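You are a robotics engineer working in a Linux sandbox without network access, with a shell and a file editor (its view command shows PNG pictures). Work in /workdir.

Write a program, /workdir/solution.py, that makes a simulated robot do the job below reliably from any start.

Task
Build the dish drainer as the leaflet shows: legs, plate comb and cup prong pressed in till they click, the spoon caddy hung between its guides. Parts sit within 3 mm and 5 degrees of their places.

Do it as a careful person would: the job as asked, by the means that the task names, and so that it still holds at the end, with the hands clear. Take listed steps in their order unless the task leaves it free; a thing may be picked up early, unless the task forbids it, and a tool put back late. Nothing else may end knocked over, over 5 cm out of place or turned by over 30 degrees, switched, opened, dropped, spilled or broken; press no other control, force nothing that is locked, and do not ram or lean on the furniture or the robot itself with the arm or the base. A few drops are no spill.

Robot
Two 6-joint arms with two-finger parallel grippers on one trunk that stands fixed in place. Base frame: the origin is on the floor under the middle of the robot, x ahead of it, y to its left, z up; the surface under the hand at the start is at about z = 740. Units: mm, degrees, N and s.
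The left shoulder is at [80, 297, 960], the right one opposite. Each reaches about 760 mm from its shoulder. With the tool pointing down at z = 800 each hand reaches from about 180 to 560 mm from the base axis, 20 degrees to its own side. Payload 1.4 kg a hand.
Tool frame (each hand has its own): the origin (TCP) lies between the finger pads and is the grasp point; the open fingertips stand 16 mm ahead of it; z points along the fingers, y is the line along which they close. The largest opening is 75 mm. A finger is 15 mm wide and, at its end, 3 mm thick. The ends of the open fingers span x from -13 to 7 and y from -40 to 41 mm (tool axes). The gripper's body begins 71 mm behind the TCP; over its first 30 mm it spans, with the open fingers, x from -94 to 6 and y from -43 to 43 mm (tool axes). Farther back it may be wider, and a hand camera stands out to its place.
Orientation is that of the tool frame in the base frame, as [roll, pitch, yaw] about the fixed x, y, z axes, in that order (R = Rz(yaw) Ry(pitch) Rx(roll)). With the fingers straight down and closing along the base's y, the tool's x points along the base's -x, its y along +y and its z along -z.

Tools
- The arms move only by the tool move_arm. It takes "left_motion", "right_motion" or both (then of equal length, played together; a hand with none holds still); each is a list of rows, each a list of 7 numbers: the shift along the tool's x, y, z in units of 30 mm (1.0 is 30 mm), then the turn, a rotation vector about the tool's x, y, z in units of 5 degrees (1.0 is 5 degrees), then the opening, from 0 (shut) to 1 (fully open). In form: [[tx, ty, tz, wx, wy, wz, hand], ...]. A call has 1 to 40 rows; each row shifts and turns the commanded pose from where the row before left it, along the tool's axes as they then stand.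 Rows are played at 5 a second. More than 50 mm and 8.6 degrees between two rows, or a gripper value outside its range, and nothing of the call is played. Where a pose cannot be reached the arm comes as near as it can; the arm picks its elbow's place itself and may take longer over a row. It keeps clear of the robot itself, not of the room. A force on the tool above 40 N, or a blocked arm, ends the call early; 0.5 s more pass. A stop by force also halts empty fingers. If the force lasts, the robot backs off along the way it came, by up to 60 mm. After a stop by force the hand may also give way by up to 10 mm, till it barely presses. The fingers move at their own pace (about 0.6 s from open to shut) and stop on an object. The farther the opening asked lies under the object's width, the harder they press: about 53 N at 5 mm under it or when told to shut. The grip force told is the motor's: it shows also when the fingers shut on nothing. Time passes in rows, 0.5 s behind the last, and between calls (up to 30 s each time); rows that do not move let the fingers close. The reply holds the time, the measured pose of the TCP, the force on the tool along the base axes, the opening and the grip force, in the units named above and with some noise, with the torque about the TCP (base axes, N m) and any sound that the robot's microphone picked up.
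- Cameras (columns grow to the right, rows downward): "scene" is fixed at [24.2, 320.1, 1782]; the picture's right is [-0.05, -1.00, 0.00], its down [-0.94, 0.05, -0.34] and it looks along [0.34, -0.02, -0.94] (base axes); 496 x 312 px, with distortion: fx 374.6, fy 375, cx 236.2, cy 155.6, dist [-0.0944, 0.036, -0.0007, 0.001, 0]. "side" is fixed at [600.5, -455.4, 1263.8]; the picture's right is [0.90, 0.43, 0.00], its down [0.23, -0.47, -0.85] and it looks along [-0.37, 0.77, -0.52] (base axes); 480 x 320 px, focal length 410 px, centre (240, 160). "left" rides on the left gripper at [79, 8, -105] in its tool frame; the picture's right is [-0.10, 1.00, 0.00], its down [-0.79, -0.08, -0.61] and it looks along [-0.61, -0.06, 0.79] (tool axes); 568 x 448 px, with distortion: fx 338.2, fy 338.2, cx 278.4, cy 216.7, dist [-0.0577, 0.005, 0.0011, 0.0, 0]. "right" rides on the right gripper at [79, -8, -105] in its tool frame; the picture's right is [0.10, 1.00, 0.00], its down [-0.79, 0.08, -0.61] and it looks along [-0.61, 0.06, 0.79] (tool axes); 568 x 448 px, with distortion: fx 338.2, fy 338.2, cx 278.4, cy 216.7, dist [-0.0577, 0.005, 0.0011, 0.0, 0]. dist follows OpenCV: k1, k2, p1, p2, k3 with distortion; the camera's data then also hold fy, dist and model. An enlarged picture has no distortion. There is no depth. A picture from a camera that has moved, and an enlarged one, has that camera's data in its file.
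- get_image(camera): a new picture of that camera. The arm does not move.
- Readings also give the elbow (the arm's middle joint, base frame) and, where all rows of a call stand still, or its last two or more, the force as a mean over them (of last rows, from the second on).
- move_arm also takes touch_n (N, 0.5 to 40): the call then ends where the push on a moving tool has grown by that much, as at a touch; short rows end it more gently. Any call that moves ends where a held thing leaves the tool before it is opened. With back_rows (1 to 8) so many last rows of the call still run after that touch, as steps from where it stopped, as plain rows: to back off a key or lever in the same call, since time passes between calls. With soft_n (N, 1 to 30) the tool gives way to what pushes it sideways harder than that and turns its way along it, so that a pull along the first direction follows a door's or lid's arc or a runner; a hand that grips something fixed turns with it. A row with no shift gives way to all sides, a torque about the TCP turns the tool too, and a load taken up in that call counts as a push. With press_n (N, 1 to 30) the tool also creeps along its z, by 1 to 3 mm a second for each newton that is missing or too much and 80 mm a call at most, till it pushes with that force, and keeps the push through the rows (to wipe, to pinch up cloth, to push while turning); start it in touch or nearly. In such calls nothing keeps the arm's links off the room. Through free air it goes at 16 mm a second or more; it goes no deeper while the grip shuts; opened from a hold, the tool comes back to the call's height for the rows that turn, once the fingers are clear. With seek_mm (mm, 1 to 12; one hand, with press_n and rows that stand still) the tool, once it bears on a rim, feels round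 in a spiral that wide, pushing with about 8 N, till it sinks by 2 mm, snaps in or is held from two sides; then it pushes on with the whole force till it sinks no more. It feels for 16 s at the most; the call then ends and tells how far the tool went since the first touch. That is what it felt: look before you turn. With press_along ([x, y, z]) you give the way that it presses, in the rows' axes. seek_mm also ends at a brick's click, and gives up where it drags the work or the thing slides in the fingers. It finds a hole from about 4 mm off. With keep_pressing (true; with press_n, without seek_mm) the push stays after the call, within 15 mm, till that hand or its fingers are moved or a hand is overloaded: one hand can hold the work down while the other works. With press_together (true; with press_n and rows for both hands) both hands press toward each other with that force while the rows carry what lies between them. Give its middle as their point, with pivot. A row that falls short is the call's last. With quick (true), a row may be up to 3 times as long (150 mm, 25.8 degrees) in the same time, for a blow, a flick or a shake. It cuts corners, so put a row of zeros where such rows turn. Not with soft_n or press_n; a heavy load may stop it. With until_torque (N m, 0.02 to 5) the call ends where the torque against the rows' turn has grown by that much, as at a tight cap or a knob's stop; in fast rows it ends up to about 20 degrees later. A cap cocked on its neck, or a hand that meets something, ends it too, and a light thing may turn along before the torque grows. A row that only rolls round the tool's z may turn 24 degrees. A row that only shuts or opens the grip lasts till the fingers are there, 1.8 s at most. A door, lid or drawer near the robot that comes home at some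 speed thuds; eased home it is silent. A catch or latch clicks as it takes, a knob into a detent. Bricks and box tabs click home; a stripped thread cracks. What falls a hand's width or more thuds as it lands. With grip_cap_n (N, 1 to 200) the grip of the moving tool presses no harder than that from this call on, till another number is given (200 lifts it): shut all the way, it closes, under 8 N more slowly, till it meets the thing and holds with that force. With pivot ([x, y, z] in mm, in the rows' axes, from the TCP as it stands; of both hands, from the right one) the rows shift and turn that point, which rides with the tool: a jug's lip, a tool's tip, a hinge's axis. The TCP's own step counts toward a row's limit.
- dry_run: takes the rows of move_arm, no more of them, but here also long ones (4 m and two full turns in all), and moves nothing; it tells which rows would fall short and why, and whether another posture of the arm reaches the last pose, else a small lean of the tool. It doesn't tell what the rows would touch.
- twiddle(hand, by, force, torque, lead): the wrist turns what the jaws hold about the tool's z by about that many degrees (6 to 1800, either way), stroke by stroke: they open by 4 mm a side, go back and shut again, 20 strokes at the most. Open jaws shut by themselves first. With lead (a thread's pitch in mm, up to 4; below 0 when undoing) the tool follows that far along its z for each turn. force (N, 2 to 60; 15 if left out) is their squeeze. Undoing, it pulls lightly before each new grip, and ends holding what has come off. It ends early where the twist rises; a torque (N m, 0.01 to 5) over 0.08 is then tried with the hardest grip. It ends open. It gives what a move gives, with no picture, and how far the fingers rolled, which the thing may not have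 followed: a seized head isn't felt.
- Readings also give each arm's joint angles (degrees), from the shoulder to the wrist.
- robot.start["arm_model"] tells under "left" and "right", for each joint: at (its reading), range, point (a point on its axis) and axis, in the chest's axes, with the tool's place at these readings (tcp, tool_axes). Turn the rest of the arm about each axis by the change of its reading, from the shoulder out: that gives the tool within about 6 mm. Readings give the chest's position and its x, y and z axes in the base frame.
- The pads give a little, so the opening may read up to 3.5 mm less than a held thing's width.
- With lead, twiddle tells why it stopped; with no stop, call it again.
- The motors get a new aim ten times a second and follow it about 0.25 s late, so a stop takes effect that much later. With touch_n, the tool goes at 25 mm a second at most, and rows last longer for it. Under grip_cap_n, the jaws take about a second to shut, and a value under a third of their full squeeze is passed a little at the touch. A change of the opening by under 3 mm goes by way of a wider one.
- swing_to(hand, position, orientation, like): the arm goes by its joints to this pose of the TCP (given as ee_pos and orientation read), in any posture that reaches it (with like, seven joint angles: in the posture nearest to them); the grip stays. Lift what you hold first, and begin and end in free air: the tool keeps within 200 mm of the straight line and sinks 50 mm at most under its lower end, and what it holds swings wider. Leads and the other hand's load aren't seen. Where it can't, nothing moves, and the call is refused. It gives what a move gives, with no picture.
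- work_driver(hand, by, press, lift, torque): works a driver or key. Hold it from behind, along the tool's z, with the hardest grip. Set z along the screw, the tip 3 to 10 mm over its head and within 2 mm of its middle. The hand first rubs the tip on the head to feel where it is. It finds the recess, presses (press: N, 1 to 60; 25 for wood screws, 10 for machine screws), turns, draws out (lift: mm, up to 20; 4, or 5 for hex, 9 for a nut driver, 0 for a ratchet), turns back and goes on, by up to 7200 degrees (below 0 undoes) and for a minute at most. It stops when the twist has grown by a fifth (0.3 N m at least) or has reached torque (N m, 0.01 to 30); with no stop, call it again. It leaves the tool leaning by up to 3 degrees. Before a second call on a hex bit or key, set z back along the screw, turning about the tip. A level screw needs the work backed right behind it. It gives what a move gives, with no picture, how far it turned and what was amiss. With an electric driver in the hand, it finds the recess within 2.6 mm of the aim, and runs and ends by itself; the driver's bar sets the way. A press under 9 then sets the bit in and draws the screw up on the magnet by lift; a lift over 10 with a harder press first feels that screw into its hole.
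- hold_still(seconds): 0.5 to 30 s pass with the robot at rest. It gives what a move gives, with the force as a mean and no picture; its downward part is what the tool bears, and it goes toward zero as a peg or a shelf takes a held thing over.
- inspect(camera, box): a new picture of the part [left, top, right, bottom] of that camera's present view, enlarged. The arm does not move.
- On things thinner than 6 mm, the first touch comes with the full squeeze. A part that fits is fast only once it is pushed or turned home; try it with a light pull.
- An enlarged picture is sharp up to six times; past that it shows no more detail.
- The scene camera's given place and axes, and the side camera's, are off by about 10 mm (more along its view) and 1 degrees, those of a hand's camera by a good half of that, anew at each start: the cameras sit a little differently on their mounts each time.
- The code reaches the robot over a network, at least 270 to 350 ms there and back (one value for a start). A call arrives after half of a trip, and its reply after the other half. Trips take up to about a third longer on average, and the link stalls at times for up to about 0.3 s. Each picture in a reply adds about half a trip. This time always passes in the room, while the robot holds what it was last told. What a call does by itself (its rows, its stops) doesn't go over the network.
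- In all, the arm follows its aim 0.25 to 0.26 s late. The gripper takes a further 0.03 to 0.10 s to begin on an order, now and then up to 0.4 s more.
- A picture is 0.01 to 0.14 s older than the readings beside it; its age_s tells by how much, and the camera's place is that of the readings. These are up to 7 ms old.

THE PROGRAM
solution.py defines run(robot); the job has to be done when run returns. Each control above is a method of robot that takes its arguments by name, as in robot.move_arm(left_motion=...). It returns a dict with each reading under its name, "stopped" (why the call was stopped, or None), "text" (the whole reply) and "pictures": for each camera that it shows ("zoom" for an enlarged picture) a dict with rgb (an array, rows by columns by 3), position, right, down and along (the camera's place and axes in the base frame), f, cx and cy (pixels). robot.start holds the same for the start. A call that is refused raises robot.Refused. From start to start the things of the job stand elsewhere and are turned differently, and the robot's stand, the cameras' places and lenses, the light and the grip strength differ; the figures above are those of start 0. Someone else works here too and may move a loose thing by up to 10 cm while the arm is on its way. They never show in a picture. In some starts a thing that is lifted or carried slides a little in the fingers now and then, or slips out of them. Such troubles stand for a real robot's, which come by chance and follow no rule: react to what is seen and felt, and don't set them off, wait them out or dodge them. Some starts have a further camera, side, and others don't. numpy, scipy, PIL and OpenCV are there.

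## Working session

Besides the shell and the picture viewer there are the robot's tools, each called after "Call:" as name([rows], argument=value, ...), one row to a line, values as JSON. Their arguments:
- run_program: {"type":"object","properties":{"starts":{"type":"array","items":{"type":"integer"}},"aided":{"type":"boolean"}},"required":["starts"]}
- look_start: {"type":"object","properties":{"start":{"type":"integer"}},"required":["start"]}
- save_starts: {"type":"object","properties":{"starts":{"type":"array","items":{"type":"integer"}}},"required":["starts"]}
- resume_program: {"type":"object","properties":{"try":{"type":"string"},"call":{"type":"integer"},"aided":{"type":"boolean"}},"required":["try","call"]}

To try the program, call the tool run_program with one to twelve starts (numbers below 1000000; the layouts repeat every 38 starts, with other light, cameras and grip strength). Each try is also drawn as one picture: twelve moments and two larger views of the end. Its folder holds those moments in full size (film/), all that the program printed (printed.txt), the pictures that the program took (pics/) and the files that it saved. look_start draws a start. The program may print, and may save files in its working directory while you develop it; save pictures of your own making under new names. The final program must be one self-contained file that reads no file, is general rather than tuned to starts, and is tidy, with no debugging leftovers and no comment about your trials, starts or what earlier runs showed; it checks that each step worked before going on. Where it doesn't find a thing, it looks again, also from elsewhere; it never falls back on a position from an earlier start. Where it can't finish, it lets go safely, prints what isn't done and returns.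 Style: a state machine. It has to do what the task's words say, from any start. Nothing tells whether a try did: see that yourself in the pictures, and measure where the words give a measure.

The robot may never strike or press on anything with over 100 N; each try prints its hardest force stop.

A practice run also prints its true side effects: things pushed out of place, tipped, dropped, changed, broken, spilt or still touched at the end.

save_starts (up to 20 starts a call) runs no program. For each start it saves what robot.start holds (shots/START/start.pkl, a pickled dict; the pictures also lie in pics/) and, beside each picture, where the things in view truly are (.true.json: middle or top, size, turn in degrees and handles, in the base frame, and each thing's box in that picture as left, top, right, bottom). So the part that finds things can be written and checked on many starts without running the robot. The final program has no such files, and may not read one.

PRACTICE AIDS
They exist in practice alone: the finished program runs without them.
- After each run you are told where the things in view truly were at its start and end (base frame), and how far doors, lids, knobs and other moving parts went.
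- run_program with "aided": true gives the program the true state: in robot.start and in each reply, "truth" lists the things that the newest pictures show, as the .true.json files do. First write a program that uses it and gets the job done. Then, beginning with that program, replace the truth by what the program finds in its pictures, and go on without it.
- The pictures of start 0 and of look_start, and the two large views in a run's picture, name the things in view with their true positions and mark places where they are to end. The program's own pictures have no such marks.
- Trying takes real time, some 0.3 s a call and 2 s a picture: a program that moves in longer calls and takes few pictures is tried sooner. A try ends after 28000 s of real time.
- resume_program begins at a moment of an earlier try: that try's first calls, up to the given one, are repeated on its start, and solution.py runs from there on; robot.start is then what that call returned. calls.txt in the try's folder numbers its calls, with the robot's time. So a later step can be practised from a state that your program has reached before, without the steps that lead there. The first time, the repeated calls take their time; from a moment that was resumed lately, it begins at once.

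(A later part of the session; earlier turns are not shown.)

```bash
cd /workdir; ls; wc -l src/*.py dev/*.py
```

```text
dev
pics
runs
shots
solution.py
src
start0
   145 src/a_geometry.py
   110 src/b_shapes.py
   183 src/c_vision.py
   165 src/d_parts.py
   128 src/e_belief.py
   170 src/f_arm.py
   141 src/g_scene.py
   119 src/h_find.py
   181 src/i_plan.py
   304 src/j_job.py
    39 dev/ba0.py
    58 dev/ba1.py
    47 dev/baf.py
     8 dev/build.py
    19 dev/common.py
    87 dev/dbg.py
    26 dev/err.py
    10 dev/err2.py
    37 dev/fake.py
    95 dev/kin.py
  1664 dev/lib.py
    12 dev/mo.py
    47 dev/models.py
     9 dev/show1.py
     5 dev/sub.py
    10 dev/t1.py
    23 dev/t_ekf.py
    14 dev/t_find.py
    29 dev/t_plan.py
     8 dev/t_show.py
    63 dev/tools.py
   222 dev/vis.py
    85 dev/x1.py
     8 dev/x2.py
    16 dev/x3.py
    42 dev/xp.py
  4329 total
```

```bash
cd /workdir; cat src/j_job.py
```

```text
# -------------------------------------------------------------------------------------------------------- the job

class Job:
    """The state machine. Each state is a method that returns the next state; a Setback leads to `recover`.

    survey -> calibrate -> choose -> approach -> grip -> carry -> seat [-> press] -> release -> choose ... -> finish
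    """

    MOST_SETBACKS = 2       # with one part
    PRESS_FORCES = (4, 8, 12, 15, 18, 21, 23)
    # Where a part is tried, beside its seat as seen, when it doesn't go in.
    OFFSETS = [(0, 0)] * 2 + [(radius * np.cos(angle), radius * np.sin(angle)) for radius, turn in ((2.4, 0), (4.2, 0.5))
                              for angle in (np.array([0, 3, 1, 4, 2, 5]) + turn) * np.pi / 3]

    def __init__(self, robot):
        self.robot, self.scene = robot, Scene(robot)
        self.finder, self.planner = Finder(self.scene), Planner(self.scene)
        self.overview = self.part = self.plan = self.arm = None
        self.calibrated, self.setbacks = False, Counter()

    def run(self):
        state = self.survey
        while state is not None:
            try:
                state = state()
            except (Setback, self.robot.Refused) as trouble:
                print(f'{state.__name__}: {trouble}')
                self.setbacks[self.part] += 1
                over = self.setbacks[self.part] - self.MOST_SETBACKS
                state = self.recover if over <= 0 else self.finish if over < 4 else None
        missing = [part.name for part in self.scene.parts if not part.fitted]
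        print('Not fitted: ' + ', '.join(missing) if missing else 'The dish drainer is built.')

    # ---- states

    def survey(self):
        """With the hands out of the way, checks on the things that are known and finds the others."""
        scene = self.scene
        for arm in scene.arms[::-1]:
            self.park(arm)
        self.overview = self.overview or scene.view(scene.fixed[0])
        for thing in scene.loose():
            if not (thing.found and scene.confirm(thing)):
                thing.fitted &= thing is scene.basket
                any(self.finder.find(camera, thing) for camera in scene.fixed)
        return self.search

    def search(self):
        """Looks with the hands' cameras for what the fixed ones didn't find."""
        scene = self.scene
        for arm, x, y, heading in SEARCH_VIEWS:
            arm = scene.arms[arm]
            if scene.missing() and not arm.held and self.face(arm, (x, y, TABLE), heading, 420):
                scene.observe_all(arm.camera, scene.view(arm.camera))
                for thing in scene.missing():
                    self.finder.find(arm.camera, thing)
        if scene.missing():
            scene.basket.fitted &= scene.basket.found
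            raise Setback('not found: ' + ', '.join(thing.name for thing in scene.missing()))
        return self.choose if self.calibrated else self.calibrate

    def calibrate(self):
        """Each hand looks at its own fingers and at the things from several sides, which tells its arm's errors."""
        scene = self.scene
        left, right = scene.arms
        for arm, tour in ((right, (scene.tray, scene.tray, scene.tray, scene.pan)),
                          (left, (scene.basket, scene.pan, scene.pan, scene.tray))):
            for thing, heading, opening in zip(tour, (0, 50, -50, 0), (20, 75, 45, 45)):
                arm.opening = opening
                if self.face(arm, thing.centre(), heading, 340):
                    view = scene.view(arm.camera)
                    scene.see_fingers(arm, view)
                    scene.observe_all(arm.camera, view)
        self.planner.map_table(scene.fixed[0], self.overview)
        self.calibrated = True
        return self.choose

    def choose(self):
        """Takes the leaflet's next step."""
        scene = self.scene
        for part in (scene.basket, scene.caddy):
            part.fitted = any(scene.sits_at(part, *goal) for goal in scene.goals(part))
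        todo = [arm.held for arm in scene.arms if arm.held] or [part for part in scene.parts if not part.fitted]
        if not todo:
            return self.finish
        self.part = min([part for part in todo if part.kind is todo[0].kind],
                        key=lambda part: norm(part.centre() - arm_base('left')))
        self.replan()
        return self.carry if self.arm.held else self.approach

    def approach(self):
        """Brings the open fingers round the part, looking on the way that it is still there."""
        arm, part, grasp = self.arm, self.part, self.plan.grasp

        def goal(height=0.0):
            return shift(z=height) @ part.pose() @ grasp.pose

        arm.opening = grasp.opening
        planned = part.centre()
        self.go(arm, goal(HOVER))
        for height in (45, 12):
            if self.look().get(part) is False or norm(part.centre() - planned) > 15:
                raise Setback(f'the {part.name} is not where it was')
            arm.line_to(goal(height))
        self.look()
        if not arm.lower(goal(), [(0, 0, 0)], 1.2) and abs(arm.miss(goal(), (0, 0, 0))[2]) > 4:
            raise Setback(f'the fingers do not get down to the {part.name}')
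        return self.grip

    def grip(self):
        arm, part = self.arm, self.part
        arm.set_opening(0, 6)
        if not max(self.plan.grasp.width - 5, 0.8) < arm.width < self.plan.grasp.width + 4:
            raise Setback(f'the fingers shut to {arm.width} mm on the {part.name}')
        if part.parent:
            part.parent.jostle()
        part.ride_on(arm, 1.5, 0.4, 2, 2)
        arm.held, arm.sounds = part, ''
        arm.rise(HOVER)
        self.check_hold()
        return self.carry

    def carry(self):
        """Takes the part over its place, which is chosen anew for the way it really sits in the hand."""
        self.replan()
        self.go(self.arm, self.tool_at(HOVER, self.fitting().aside))
        if self.check_hold().get(self.plan.support) is False:
            raise Setback(f'the {self.plan.support.name} is not where it was')
        return self.seat if self.plan.final or self.part.name == 'leg' and tilt_of(self.plan.seat) < 1 else self.set_down

    def set_down(self):
        """Puts the part down where one of the hands can take it on."""
        arm = self.arm
        arm.line_to(self.tool_at(14))
        self.check_hold()
        arm.lower(self.tool_at(4), self.feet(), 2.5)
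        arm.lower(self.tool_at(-6), self.feet())
        if self.height() > 6:
            raise Setback(f'the {self.part.name} does not come down')
        return self.release

    def seat(self):
        """Lowers the part into its seat by sight. Where it comes to bear beside that, it is lifted and tried again."""
        arm, fitting = self.arm, self.fitting()
        depth = fitting.depth
        arm.line_to(self.tool_at(depth + 32, fitting.aside))
        self.check_hold()
        for offset in self.OFFSETS:
            arm.line_to(self.tool_at(depth + 16, np.divide(fitting.aside, 2)))
            if self.check_hold().get(self.plan.support) is False:
                raise Setback(f'the {self.plan.support.name} is not where it was')
            arm.lower(self.tool_at(depth + 8, offset), self.feet(), 1.5)
            self.check_hold(closely=True)
            offset = np.add(offset, fitting.snug)
            arm.lower(self.tool_at(depth + 1.5, offset), self.feet(), 0.6 + norm(fitting.snug))
            arm.lower(self.tool_at(-4, offset), self.feet())
            self.plan.support.jostle()
            self.check_hold()
            if self.clicked() or self.height() < (depth - 3.5 if fitting.clicks else 3):
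                return self.press if fitting.clicks and self.plan.final else self.release
            arm.line_to(self.tool_at(depth + 26))
        raise Setback(f'the {self.part.name} does not go in')

    def press(self):
        """Presses harder and harder till the part clicks."""
        arm, part, plan = self.arm, self.part, self.plan
        part.feel(plan.support, plan.seat, (0.5, 0.5, 30, 30, 30, 30))
        with suppress(Setback):     # far out, the arm stops short of the last forces
            for force in self.PRESS_FORCES:
                if not self.clicked():
                    arm.push(self.tool_at(0), part.pose()[:3, 3], force)
        if not self.clicked():
            return self.pull
        part.feel(plan.support, plan.seat, (0.3, 0.3, 0.5, 1, 1, 30))
        return self.release

    def pull(self):
        """With no click heard, a light pull tells: a part that is fast stays down or takes its support along."""
        arm = self.arm
        arm.push(self.tool_at(0), self.part.centre(), 0)
        arm.rise(12)
        if self.check_hold().get(self.plan.support) is not False and self.height() > 4:
            raise Setback(f'the {self.part.name} does not click')
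        arm.line_to(self.tool_at(0))
        arm.lower(self.tool_at(-4), self.feet())
        return self.release

    def release(self):
        """Eases off, lets go, and looks that the part stays as it should."""
        arm, part, plan = self.arm, self.part, self.plan
        arm.push(arm.pose(), part.centre(), 1)
        self.let_go(arm)
        part.ride_on(plan.support, 1.5, 1, 2, 1.5)
        part.feel(plan.support, plan.seat, np.full(6, 0.3) if plan.final else (30, 30, 0.5, 0.5, 0.5, 30))
        part.fitted = plan.final and self.fitting().clicks
        if plan.support:
            plan.support.jostle()
        arm.rise(HOVER)
        if self.look().get(part) is False:
            raise Setback(f'the {part.name} did not stay where it was put')
        return self.choose

    def recover(self):
        """Gets the hands clear, keeping what they hold well; the survey then shows how things stand."""
        for arm in self.scene.arms:
            if arm.held and arm.width < max(self.plan.grasp.width - 6, 0.8):
                arm.held.ride_on(None, 0, 0, 0, 0)
                arm.held.found, arm.held = False, None
            if not arm.held and arm.opening < 1:
                self.let_go(arm)
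            if arm.pose()[2, 3] < TABLE + 200:
                arm.rise(HOVER)
        return self.survey

    def finish(self):
        """Takes the hands away; one that still holds something lowers it onto what is below first."""
        for arm in self.scene.arms:
            if arm.held:
                while arm.lower(shift(z=-40) @ arm.pose(), [(0, 0, 0)]):
                    pass
                self.let_go(arm)
                arm.rise(HOVER)
            self.park(arm)
        return None

    # ---- what the states share

    def replan(self):
        part, scene = self.part, self.scene
        goals = [place for place in scene.free_seats(part) if place[0] is not scene.tray]
        if part.name == 'leg':
            goals = [max(goals, key=lambda goal: norm(pose_on(*goal)[:3, 3] - arm_base('right')))]
        plan = self.planner.next_carry(part, goals)
        if plan is None:
            raise Setback(f'no way to take the {part.name} to its place')
        self.plan, self.arm = plan, plan.arm

    def fitting(self):
        return FITTINGS[self.part.name]

    def tool_at(self, height, offset=(0, 0)):
        """The tool's pose that has the held part this high over its place."""
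        return shift(z=height) @ pose_on(self.plan.support, self.plan.seat) @ shift(*offset) @ inv(self.part.local)

    def feet(self):
        return apply(self.part.local, self.fitting().feet)

    def height(self):
        return -self.arm.miss(self.tool_at(0), self.feet())[:, 2].min()

    def clicked(self):
        return 'snap' in self.arm.sounds or 'click' in self.arm.sounds

    def look(self, *close_up):
        """Looks with the working hand's camera; tells for each thing whether it was seen."""
        return self.scene.observe_all(self.arm.camera, self.scene.view(self.arm.camera, *close_up), self.part)

    def check_hold(self, closely=False):
        """Sees how the part sits in the hand, and against what lies under it."""
        feet = apply(pose_on(self.plan.support, self.plan.seat), self.fitting().feet)
        seen = self.look(feet.mean(0) + (0, 0, 20), self.part.shape.radius) if closely else self.look()
        if seen.get(self.part) is False and not closely:
            raise Setback(f'the {self.part.name} is not in the hand as it should be')
        return seen

    def let_go(self, arm):
        arm.set_opening(min(arm.width + 12, 75))
        arm.held = None

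    def go(self, arm, pose):
        for other in self.scene.arms:
            if other is not arm:
                self.park(other)
        arm.travel(self.planner.route(arm, arm.joints_near(pose)))

    def park(self, arm):
        """Turns the arm to its own side; with a load, only as far as there is table under that."""
        side = SIDE[arm.hand]
        joints = solve_joints(arm.hand, pointing_down(95, 520 * side, 980, 80 * side, 10))
        if arm.held:
            turned = [np.r_[yaw, arm.joints[1:]] for yaw in np.linspace(45 * side, arm.joints[0], 12)]
            joints = next((one for one in turned if self.planner.over_table(tool_pose(arm.hand, one)[:3, 3])), arm.joints)
        if abs(joints - arm.joints).max() > 5:
            arm.travel(self.planner.route(arm, joints))

    def face(self, arm, point, heading, distance):
        """Brings the hand's camera to look at the point from a safe height. False if the arm can't."""
        dx, dy, _ = point - arm_base(arm.hand)
        for lean in range(0, 60, 5):
            tool = pointing_down(0, 0, 0, np.degrees(np.arctan2(dy, dx)) + heading, lean)
            camera = tool @ arm.camera.local
            tool = shift(*point - apply(camera, (0, -distance / 4, distance))) @ tool
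            if np.isfinite(strain(arm.joints_for(tool))) and clearance(gripper_body(75), tool, self.planner.cloud()) > 35:
                self.go(arm, tool)
                return True
        return False


SEARCH_VIEWS = [(1, 480, -200, 0), (1, 420, 0, 0), (1, 550, -300, 40), (1, 350, -200, -30), (1, 620, -100, -30),
                (0, 480, 550, 0), (0, 480, 250, 0), (0, 420, 0, 0), (0, 400, 680, -30), (0, 620, 400, 30), (0, 330, 300, 0)]


def run(robot):
    Job(robot).run()
```

```bash
cd /workdir; cat src/a_geometry.py src/b_shapes.py src/c_vision.py
```

```text
"""Builds the dish drainer: legs into the pan, basket onto the legs, then plate comb, cup prong and spoon caddy.

Things are found by colour and located by fitting their edges in the pictures. One Kalman filter holds their poses
together with the errors of the arms and cameras. The state machine at the end of the file does the job.
Units: mm, degrees, N. A pose is a 4x4 matrix; a "move" is a shift and a rotation vector, six numbers.
"""
import itertools
from collections import Counter, namedtuple
from contextlib import suppress
from functools import lru_cache
from operator import itemgetter

import cv2
import numpy as np
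from scipy import ndimage
from scipy.linalg import block_diag
from scipy.spatial import ConvexHull
from scipy.spatial.transform import Rotation

TABLE = 740.0
AREA = np.array([[150, -560], [1000, 900]])     # the corners of the ground on which things are sought


# ---------------------------------------------------------------------------------------------------------- poses

def rot(axis, degrees):
    """A turn about a coordinate axis (0, 1 or 2)."""
    c, s = np.cos(np.radians(degrees)), np.sin(np.radians(degrees))
    i, j = (axis + 1) % 3, (axis + 2) % 3
    pose = np.eye(4)
    pose[i, i], pose[i, j], pose[j, i], pose[j, j] = c, -s, s, c
    return pose


def shift(x=0.0, y=0.0, z=0.0):
    pose = np.eye(4)
    pose[:3, 3] = x, y, z
    return pose


def inv(pose):
    back = np.eye(4)
    back[:3, :3] = pose[:3, :3].T
    back[:3, 3] = -pose[:3, :3].T @ pose[:3, 3]
    return back


def apply(pose, points):
    return np.asarray(points, float) @ pose[:3, :3].T + pose[:3, 3]


def to_move(pose):
    return np.r_[pose[:3, 3], Rotation.from_matrix(pose[:3, :3]).as_rotvec(degrees=True)]


def from_move(move):
    pose = shift(*move[:3])
    pose[:3, :3] = Rotation.from_rotvec(move[3:], degrees=True).as_matrix()
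    return pose


def adjoint(pose):
    """Turns a small move given in the pose's own frame into the same move in its parent's frame."""
    turn = pose[:3, :3]
    x, y, z = np.radians(pose[:3, 3])
    out = np.zeros((6, 6))
    out[:3, :3] = out[3:, 3:] = turn
    out[:3, 3:] = np.array([[0, -z, y], [z, 0, -x], [-y, x, 0]]) @ turn
    return out


def norm(vectors):
    return np.linalg.norm(vectors, axis=-1)


def tilt_of(pose):
    return np.degrees(np.arccos(np.clip(pose[2, 2], -1, 1)))


def ground_grid(step):
    return np.stack(np.meshgrid(*(np.arange(*ends, step) for ends in AREA.T), [0.0]), -1)[:, :, 0]


def pointing_down(x, y, z, heading=0.0, lean=0.0):
    """A tool pose whose camera faces the heading; the fingertips lean out that way."""
    return shift(x, y, z) @ rot(2, heading) @ rot(1, 180 - lean)


# ----------------------------------------------------------------------------------------------------- kinematics

SIDE = {'left': 1, 'right': -1}
JOINT_AXES = (2, 1, 1, 1, 2, 0)
JOINT_LOW = np.array([-148.0, -88, 2, -88, -88, -118])
JOINT_HIGH = np.array([148.0, 118, 175, 88, 88, 118])
LINK_STEPS = ((0, 0, 0), (20, 0, 0), (0, 0, 264), (245, 0, 60), (74, 0, 0), (0, 0, 0))
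LINK_MASSES = ((1.4, (0, 0, 132)), (1.0, (125, 0, 55)), (0.45, (65, 0, 55)), (0.4, (0, 0, 0)), (0.7, (75, 0, 0)))
TOOL_IN_WRIST = shift(166.3, 0, -44) @ rot(1, 90)


def arm_base(hand):
    return np.array([60.0, 300 * SIDE[hand], 960])


def link_frames(hand, joints):
    """The frames of the six links, then the tool's."""
    frames = [shift(*arm_base(hand))]
    for step, axis, angle in zip(LINK_STEPS, JOINT_AXES, joints - np.array([0, 0, 90, 0, 0, 0])):
        frames.append(frames[-1] @ shift(*step) @ rot(axis, angle))
    return frames[1:] + [frames[-1] @ TOOL_IN_WRIST]


def tool_pose(hand, joints):
    return link_frames(hand, joints)[-1]


def solve_joints(hand, poses):
    """Joint angles for one tool pose or an array of them; NaN where the arm is too short."""
    wrist = poses @ inv(TOOL_IN_WRIST)
    x, y, z = np.moveaxis(wrist[..., :3, 3] - arm_base(hand), -1, 0)
    yaw = np.arctan2(y, x)
    c, s = np.cos(yaw)[..., None], np.sin(yaw)[..., None]
    outward, sideways = c * wrist[..., 0, :3] + s * wrist[..., 1, :3], c * wrist[..., 1, :3] - s * wrist[..., 0, :3]
    pitch = np.arctan2(-wrist[..., 2, 0], outward[..., 0])
    reach, rise = np.hypot(x, y) - 20 - 74 * np.cos(pitch), z + 74 * np.sin(pitch)
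    upper, lower = 264.0, np.hypot(245, 60)
    cos_fold = (reach ** 2 + rise ** 2 - upper ** 2 - lower ** 2) / (2 * upper * lower)
    fold = np.arccos(np.where(abs(cos_fold) <= 1, cos_fold, np.nan))
    shoulder = np.arctan2(reach, rise) - np.arctan2(lower * np.sin(fold), upper + lower * cos_fold)
    elbow = fold + np.arctan2(60, 245)
    return np.degrees(np.stack([yaw, shoulder, elbow, pitch - shoulder - elbow + np.pi / 2,
                                np.arcsin(np.clip(sideways[..., 0], -1, 1)),
                                np.arctan2(-sideways[..., 2], sideways[..., 1])], -1))


def joint_torques(frames, point, force):
    """The torques (N m) of a force at a point about the joints of the given links."""
    axes = np.array([frame[:3, axis] for frame, axis in zip(frames, JOINT_AXES)])
    levers = point - np.array(frames)[:len(axes), :3, 3]
    return np.pad((axes * np.cross(levers, force)).sum(1) / 1000, (0, 6 - len(axes)))


def weight_torques(hand, joints):
    frames = link_frames(hand, joints)
    return sum(joint_torques(frames[:link + 1], apply(frames[link], centre), (0, 0, -9.81 * mass))
               for link, (mass, centre) in enumerate(LINK_MASSES, 1))
# --------------------------------------------------------------------------------------------------------- shapes

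class Solid:
    """A convex piece, given by its corner points, with an optional convex hole."""

    def __init__(self, points, hole=None):
        hull = ConvexHull(points)
        self.hole = hole
        self.corners = hull.points[hull.vertices]
        self.planes = np.unique(hull.equations.round(4), axis=0)
        self.edges = []
        for i, (triangle, others) in enumerate(zip(hull.simplices, hull.neighbors)):
            for k, j in enumerate(others):
                n1, n2 = hull.equations[[i, j], :3]
                if i < j and n1 @ n2 < 0.9999:
                    self.edges.append((*hull.points[np.delete(triangle, k)], n1, n2))

    def outside_by(self, points):
        out = (self.planes[:, :3] @ points.T + self.planes[:, 3:]).max(0)
        return out if self.hole is None else np.maximum(out, -self.hole.outside_by(points))

    def crossing(self, points, eye, shrink):
        """Where the sight lines from the points to the eye enter and leave, as shares of their length."""
        planes = (self.planes + (0, 0, 0, shrink)).astype(np.float32)
        at_eye = planes[:, :3] @ eye + planes[:, 3]
        at_points = planes[:, :3] @ points.T + planes[:, 3:]
        facing = at_eye > 0
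        ahead, behind = np.maximum(at_points[~facing], 0), np.minimum(at_points[facing], 0)
        return ((ahead / (ahead - at_eye[~facing, None] + 1e-6)).max(0, initial=0),
                (behind / (behind - at_eye[facing, None])).min(0, initial=1))

    def hides(self, points, eye, shrink):
        enter, leave = self.crossing(points, eye, shrink)
        hit = enter < leave
        if self.hole is not None and hit.any():
            hole_enter, hole_leave = self.hole.crossing(points[hit], eye, -abs(shrink))
            hit[hit] = (enter[hit] < hole_enter) | (leave[hit] > hole_leave)
        return hit


def box(x0, x1, y0, y1, z0, z1, hole=None):
    return Solid(list(itertools.product((x0, x1), (y0, y1), (z0, z1))), hole)


def lathe(profile, x=0.0, y=0.0, hole=None, sides=24):
    """A round piece from (radius, height) pairs."""
    angles = np.arange(sides) * 2 * np.pi / sides
    return Solid([(x + r * np.cos(a), y + r * np.sin(a), z) for r, z in profile for a in angles], hole)


def tube(outer, inner, z0, z1, x, y):
    return lathe([(outer, z0), (outer, z1)], x, y, lathe([(inner, z0), (inner, z1)], x, y))


def rounded(half_x, half_y, radius, z0, z1, hole=None):
    return Solid([(sx * (half_x - radius + radius * np.cos(a)), sy * (half_y - radius + radius * np.sin(a)), z)
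                  for sx in (-1, 1) for sy in (-1, 1) for a in np.linspace(0, np.pi / 2, 5) for z in (z0, z1)], hole)


class Body:
    """A union of solids."""

    def __init__(self, solids):
        self.solids = solids
        self.corners = np.vstack([solid.corners for solid in solids])
        self.low, self.high = self.corners.min(0), self.corners.max(0)
        self.centre = (self.low + self.high) / 2
        self.radius = norm(self.corners - self.centre).max()
        self.bounds = box(*np.c_[self.low, self.high].ravel())

    def outside_by(self, points):
        return np.min([solid.outside_by(points) for solid in self.solids], axis=0)

    def hides(self, points, eye, shrink=0.15):
        points, eye = points.astype(np.float32), eye.astype(np.float32)
        hidden = self.bounds.hides(points, eye, shrink)
        free = np.flatnonzero(hidden)
        for solid in self.solids if len(free) else ():
            free = free[~solid.hides(points[free], eye, shrink)]
        hidden[free] = False
        return hidden


class Shape(Body):
    """A body with points along the edges that a camera can see."""

    def __init__(self, solids, step, outline_only=False):
        super().__init__(solids)
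        rows = []
        for solid in solids:
            for sign, piece in ((1, solid), (-1, solid.hole)):
                for a, b, n1, n2 in (piece.edges if piece else ()):
                    length = norm(b - a)
                    count = max(1, round(length / step))
                    rest = (*(b - a) / length, *sign * n1, *sign * n2, length / count)
                    rows += [(*a + (b - a) * (k + 0.5) / count, *rest) for k in range(count)]
        points, along, n1, n2, length = np.split(np.array(rows), (3, 6, 9, 12), axis=1)
        filled = sum(self.outside_by(points + 0.3 * (np.cos(a) * n1 + np.sin(a) * np.cross(along, n1))) < 0
                     for a in (np.arange(24) + 0.5) * np.pi / 12)
        sharp = (n1 * n2).sum(1) < 0.8
        keep = (filled > 0) & (filled < 24) & ~(sharp & (filled == 12))
        self.points, self.along, self.n1, self.n2 = points[keep], along[keep], n1[keep], n2[keep]
        self.sharp, self.length, self.hollow = sharp[keep] & (not outline_only), length[keep, 0], filled[keep] > 14
        self.cloud = self.points[np.unique(self.points // 5, axis=0, return_index=True)[1]]

    def seen_edges(self, eye, index):
        to_eye = eye - self.points[index]
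        outline = ((to_eye * self.n1[index]).sum(1) > 0) != ((to_eye * self.n2[index]).sum(1) > 0)
        index = index[self.sharp[index] | outline]
        return index[~self.hides(self.points[index], eye)]
# ------------------------------------------------------------------------------------------------------- pictures

# The middle and the half width of each colour in ln(R/G) and ln(B/G).
COLOURS = {'teal': ((-1.3, -0.2), (1.08, 1.0)), 'yellow': ((0.2, -1.8), (0.35, 1.1)),
           'grey': ((0.0, -0.02), (0.24, 0.3)), 'white': ((0.03, -0.06), (0.22, 0.33))}


class View:
    """One picture with its lens data."""

    def __init__(self, picture):
        self.rgb = np.ascontiguousarray(picture['rgb'])
        self.size = np.array(self.rgb.shape[1::-1])
        self.f = np.array([picture['f'], picture.get('fy', picture['f'])])
        self.centre = np.array([picture['cx'], picture['cy']]) - 0.5
        self.dist = np.array(picture.get('dist', np.zeros(5)), float)
        told = np.eye(4)
        told[:3] = np.transpose([picture[key] for key in ('right', 'down', 'along', 'position')])
        self.told = from_move(to_move(told))
        self.smooth = cv2.GaussianBlur(self.rgb.astype(np.float32), (0, 0), 0.8)
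        self.grain = float(np.median(norm(self.smooth[::3, 2:] - self.smooth[::3, :-2]))) / 2 + 0.2
        self.maps = {}

    def project(self, points):
        xy = points[..., :2] / np.maximum(points[..., 2:], 1.0)
        r2 = np.minimum((xy * xy).sum(-1, keepdims=True), 1.6)
        k1, k2, p1, p2, k3 = self.dist
        xy = xy * (1 + r2 * (k1 + r2 * (k2 + r2 * k3)) + 2 * (xy @ (p2, p1))[..., None]) + r2 * (p2, p1)
        return xy * self.f + self.centre

    def shows(self, points):
        pixels = self.project(points)
        return ((pixels > 3) & (pixels < self.size - 4)).all(-1) & (points[..., 2] > 30)

    def likeness(self, colour):
        """A map of how well the pixels have one of the COLOURS, from 0 to 1."""
        middle, width = COLOURS[colour]
        log = np.log(self.smooth + 4)
        alike = np.exp(-norm((log[..., ::2] - log[..., 1:2] - middle) / width) ** 8)
        if colour == 'white':
            alike *= np.minimum(self.smooth[..., 1] / np.percentile(self.smooth[..., 1], 99), 1)
        return alike.astype(np.float32)

    def silhouette(self, solids, pose):
        mask = np.zeros(self.rgb.shape[:2], np.uint8)
        for solid in solids:
            points = apply(pose, solid.corners)
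            if points[:, 2].min() > 5:
                cv2.fillConvexPoly(mask, cv2.convexHull(np.rint(self.project(points)).astype(np.int32)), 1)
        return mask

    def edges_across(self, pixels, normals, reach):
        """Offsets and strengths (0 to 1) of the picture's edges along each normal."""
        steps = np.arange(-reach - 2, reach + 3)
        tangents = normals[:, ::-1] * (1, -1)
        colour = sample(self.smooth, pixels[:, None, None] + steps[:, None, None] * normals[:, None, None]
                        + np.array([-1.5, 0, 1.5])[:, None] * tangents[:, None, None])
        mean = (colour[:, :, 0] + colour[:, :, 1] + colour[:, :, 2]) / 3
        across = norm(mean[:, 2:] - mean[:, :-2]) / 2
        lengthwise = norm(colour[:, 2:-2, 2] - colour[:, 2:-2, 0]) / 3
        left, mid, right = across[:, :-2], across[:, 1:-1], across[:, 2:]
        peak = (mid > left) & (mid >= right) & (lengthwise < 0.45 * mid + 0.5 * self.grain)
        offsets = steps[2:-2] + peak * (right - left) / (2 * abs(2 * mid - left - right) + 1e-6)
        over = np.maximum(mid - 1.5 * self.grain, 0)
        return offsets, peak * over / (over + 2 * self.grain + 1)

    def edge_maps(self, shrink):
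        """For eight directions, how near an edge of that direction is, in a reduced picture."""
        if shrink not in self.maps:
            small = cv2.resize(self.smooth, None, fx=1 / shrink, fy=1 / shrink, interpolation=cv2.INTER_AREA)
            gx, gy = (cv2.Sobel(small, cv2.CV_32F, *order) / 8 for order in ((1, 0), (0, 1)))
            xx, yy, xy = (gx * gx).sum(2), (gy * gy).sum(2), (gx * gy).sum(2)
            size, angle = np.maximum(np.sqrt(xx + yy) - 1.5 * self.grain, 0), 0.5 * np.arctan2(2 * xy, xx - yy)
            size = size / (0.6 * cv2.dilate(size, np.ones((5, 5))) + 0.4 * size + 2 * self.grain + 1)
            maps = [cv2.GaussianBlur(size * np.cos(angle - k * np.pi / 8) ** 16, (0, 0), 0.8) for k in range(8)]
            self.maps[shrink] = np.array([one - 0.5 * cv2.blur(one, (15, 15)) for one in maps])
        return self.maps[shrink]


def sample(image, pixels):
    flat = pixels.reshape(len(pixels), -1, 2).astype(np.float32)
    values = cv2.remap(image, flat, None, cv2.INTER_LINEAR, borderMode=cv2.BORDER_REPLICATE)
    return values.reshape(pixels.shape[:-1] + image.shape[2:])


def peaks(values, count, apart):
    """The highest local maxima of a map, as (value, [column, row])."""
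    rows, columns = np.nonzero(values >= cv2.dilate(values, np.ones((2 * apart + 1, 2 * apart + 1))))
    order = np.argsort(-values[rows, columns])[:count]
    return [(values[rows[i], columns[i]], np.array([columns[i], rows[i]])) for i in order]


class Match:
    """The visible edges of a shape, laid over a picture. Poses are in the camera's frame; blockers are
    (body, pose, margin)."""

    def __init__(self, view, shape, pose, blockers):
        index = shape.seen_edges(inv(pose)[:3, 3], np.flatnonzero(view.shows(apply(pose, shape.points))))
        for body, body_pose, margin in blockers:
            back = inv(body_pose)
            index = index[~body.hides(apply(back @ pose, shape.points[index]), back[:3, 3], -margin)]
        self.view, self.points = view, shape.points[index]
        self.pixels = view.project(apply(pose, self.points))
        tangents = 10 * (view.project(apply(pose, self.points + 0.1 * shape.along[index])) - self.pixels)
        scale = norm(tangents) + 1e-9
        self.normals = tangents[:, ::-1] * (1, -1) / scale[:, None]
        self.weight = np.minimum(scale * shape.length[index] / 4, 1) * np.where(shape.hollow[index], 0.2, 1)
        self.amount = self.weight.sum()
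        self.offsets = self.strength = None

    def flow(self, pose, directions):
        """How far each point goes along a direction in the picture for a small move of the thing."""
        points = apply(pose, self.points)
        slope = directions * self.view.f / points[:, 2:]
        slope = np.c_[slope, -(slope * points[:, :2]).sum(1) / points[:, 2]] @ pose[:3, :3]
        return np.c_[slope, np.radians(np.cross(self.points, slope))]

    def slide(self, radius, shrink, count):
        """Slides the edges over the picture; gives the best (score, shift in pixels)."""
        maps = self.view.edge_maps(shrink)
        pick = np.searchsorted(np.cumsum(self.weight), np.linspace(0, self.amount, 200, endpoint=False))
        bins = np.rint(np.arctan2(self.normals[pick, 1], self.normals[pick, 0]) * 8 / np.pi).astype(int) % 8
        r = int(radius / shrink) + 1
        padded = np.pad(maps, ((0, 0), (r, r + 1), (r, r + 1)))
        sums = np.zeros((2 * r + 1, 2 * r + 1), np.float32)
        for k, (u, v) in zip(bins, ((self.pixels[pick] + 0.5) / shrink).astype(int)):
            sums += padded[k, v:v + 2 * r + 1, u:u + 2 * r + 1]
        return [(value / len(pick), (place - r) * shrink) for value, place in peaks(sums, count, 2)]

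    def find_edges(self, reach):
        self.offsets, self.strength = self.view.edges_across(self.pixels, self.normals, reach)

    def residuals(self, pose, blur):
        """For each point, the gap to the edge that suits it best, and how much that edge counts."""
        moved = ((self.view.project(apply(pose, self.points)) - self.pixels) * self.normals).sum(1)
        gaps = self.offsets - moved[:, None]
        liking = self.strength * np.exp(-0.5 * np.minimum((gaps / blur) ** 2, 50))
        pick = np.arange(len(gaps)), liking.argmax(1)
        return gaps[pick], liking[pick] * self.weight


Fit = namedtuple('Fit', 'score pose information amount')
LEAST_EDGE = 12     # less edge than this, in steps of four pixels, tells nothing


def refine(view, shape, guess, cov, blockers, start, blur):
    """Pulls the shape's edges onto the picture's, from coarse to fine, held back by the guess's covariance."""
    pose, stiffness = start, np.linalg.inv(cov)
    for blur in [b for b in (8, 4) if b < 2 * blur] + [2, 1]:
        match = Match(view, shape, pose, blockers)
        if match.amount < LEAST_EDGE / 2:
            return Fit(0.0, pose, np.zeros((6, 6)), 0.0)
        match.find_edges(2 * blur + 2)
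        pixels_per_mm = view.f[0] / np.median(apply(pose, match.points)[:, 2])
        trust = min(1.0, 16 * blur ** 2 / match.amount) / ((0.35 * blur) ** 2 + (0.12 * pixels_per_mm) ** 2)
        for _ in range(5):
            gaps, liking = match.residuals(pose, blur)
            flow = match.flow(pose, match.normals)
            weighted = flow.T * liking * trust
            pull = weighted @ gaps + stiffness @ to_move(inv(pose) @ guess)
            pose = pose @ from_move(np.linalg.solve(weighted @ flow + stiffness, pull))
    score = match.residuals(pose, max(1.0, 0.4 * pixels_per_mm))[1].sum() / (match.amount + 1)
    gone = to_move(inv(guess) @ pose)
    surprise = max(np.sqrt(gone @ stiffness @ gone) - 3, 0)
    return Fit(score - 0.02 * surprise ** 2, pose, weighted @ flow, match.amount)


def fit_shape(view, shape, guess, cov, blockers):
    """The best fit within what the covariance allows; None if the thing is out of sight."""
    match = Match(view, shape, guess, blockers)
    if match.amount < LEAST_EDGE:
        return None
    flow = np.stack([match.flow(guess, direction) for direction in np.eye(2)], 1)
    mean = np.average(flow, 0, match.weight)
    together = mean @ cov @ mean.T
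    spread = np.sqrt(np.linalg.eigvalsh(together)[1])
    warp = np.sqrt(np.average((((flow - mean) @ cov) * (flow - mean)).sum((1, 2)), 0, match.weight))
    starts = [guess]
    if spread > 3:
        found = match.slide(min(3.5 * spread, 200), int(np.clip(warp / 2 + 1, 2, 4)), 3)
        gain = cov @ mean.T @ np.linalg.inv(together + np.eye(2))
        starts = [guess @ from_move(gain @ way) for value, way in found if value >= min(0.8 * found[0][0], found[0][0])]
    return max((refine(view, shape, guess, cov, blockers, start, warp + 1) for start in starts), key=lambda f: f.score)
```

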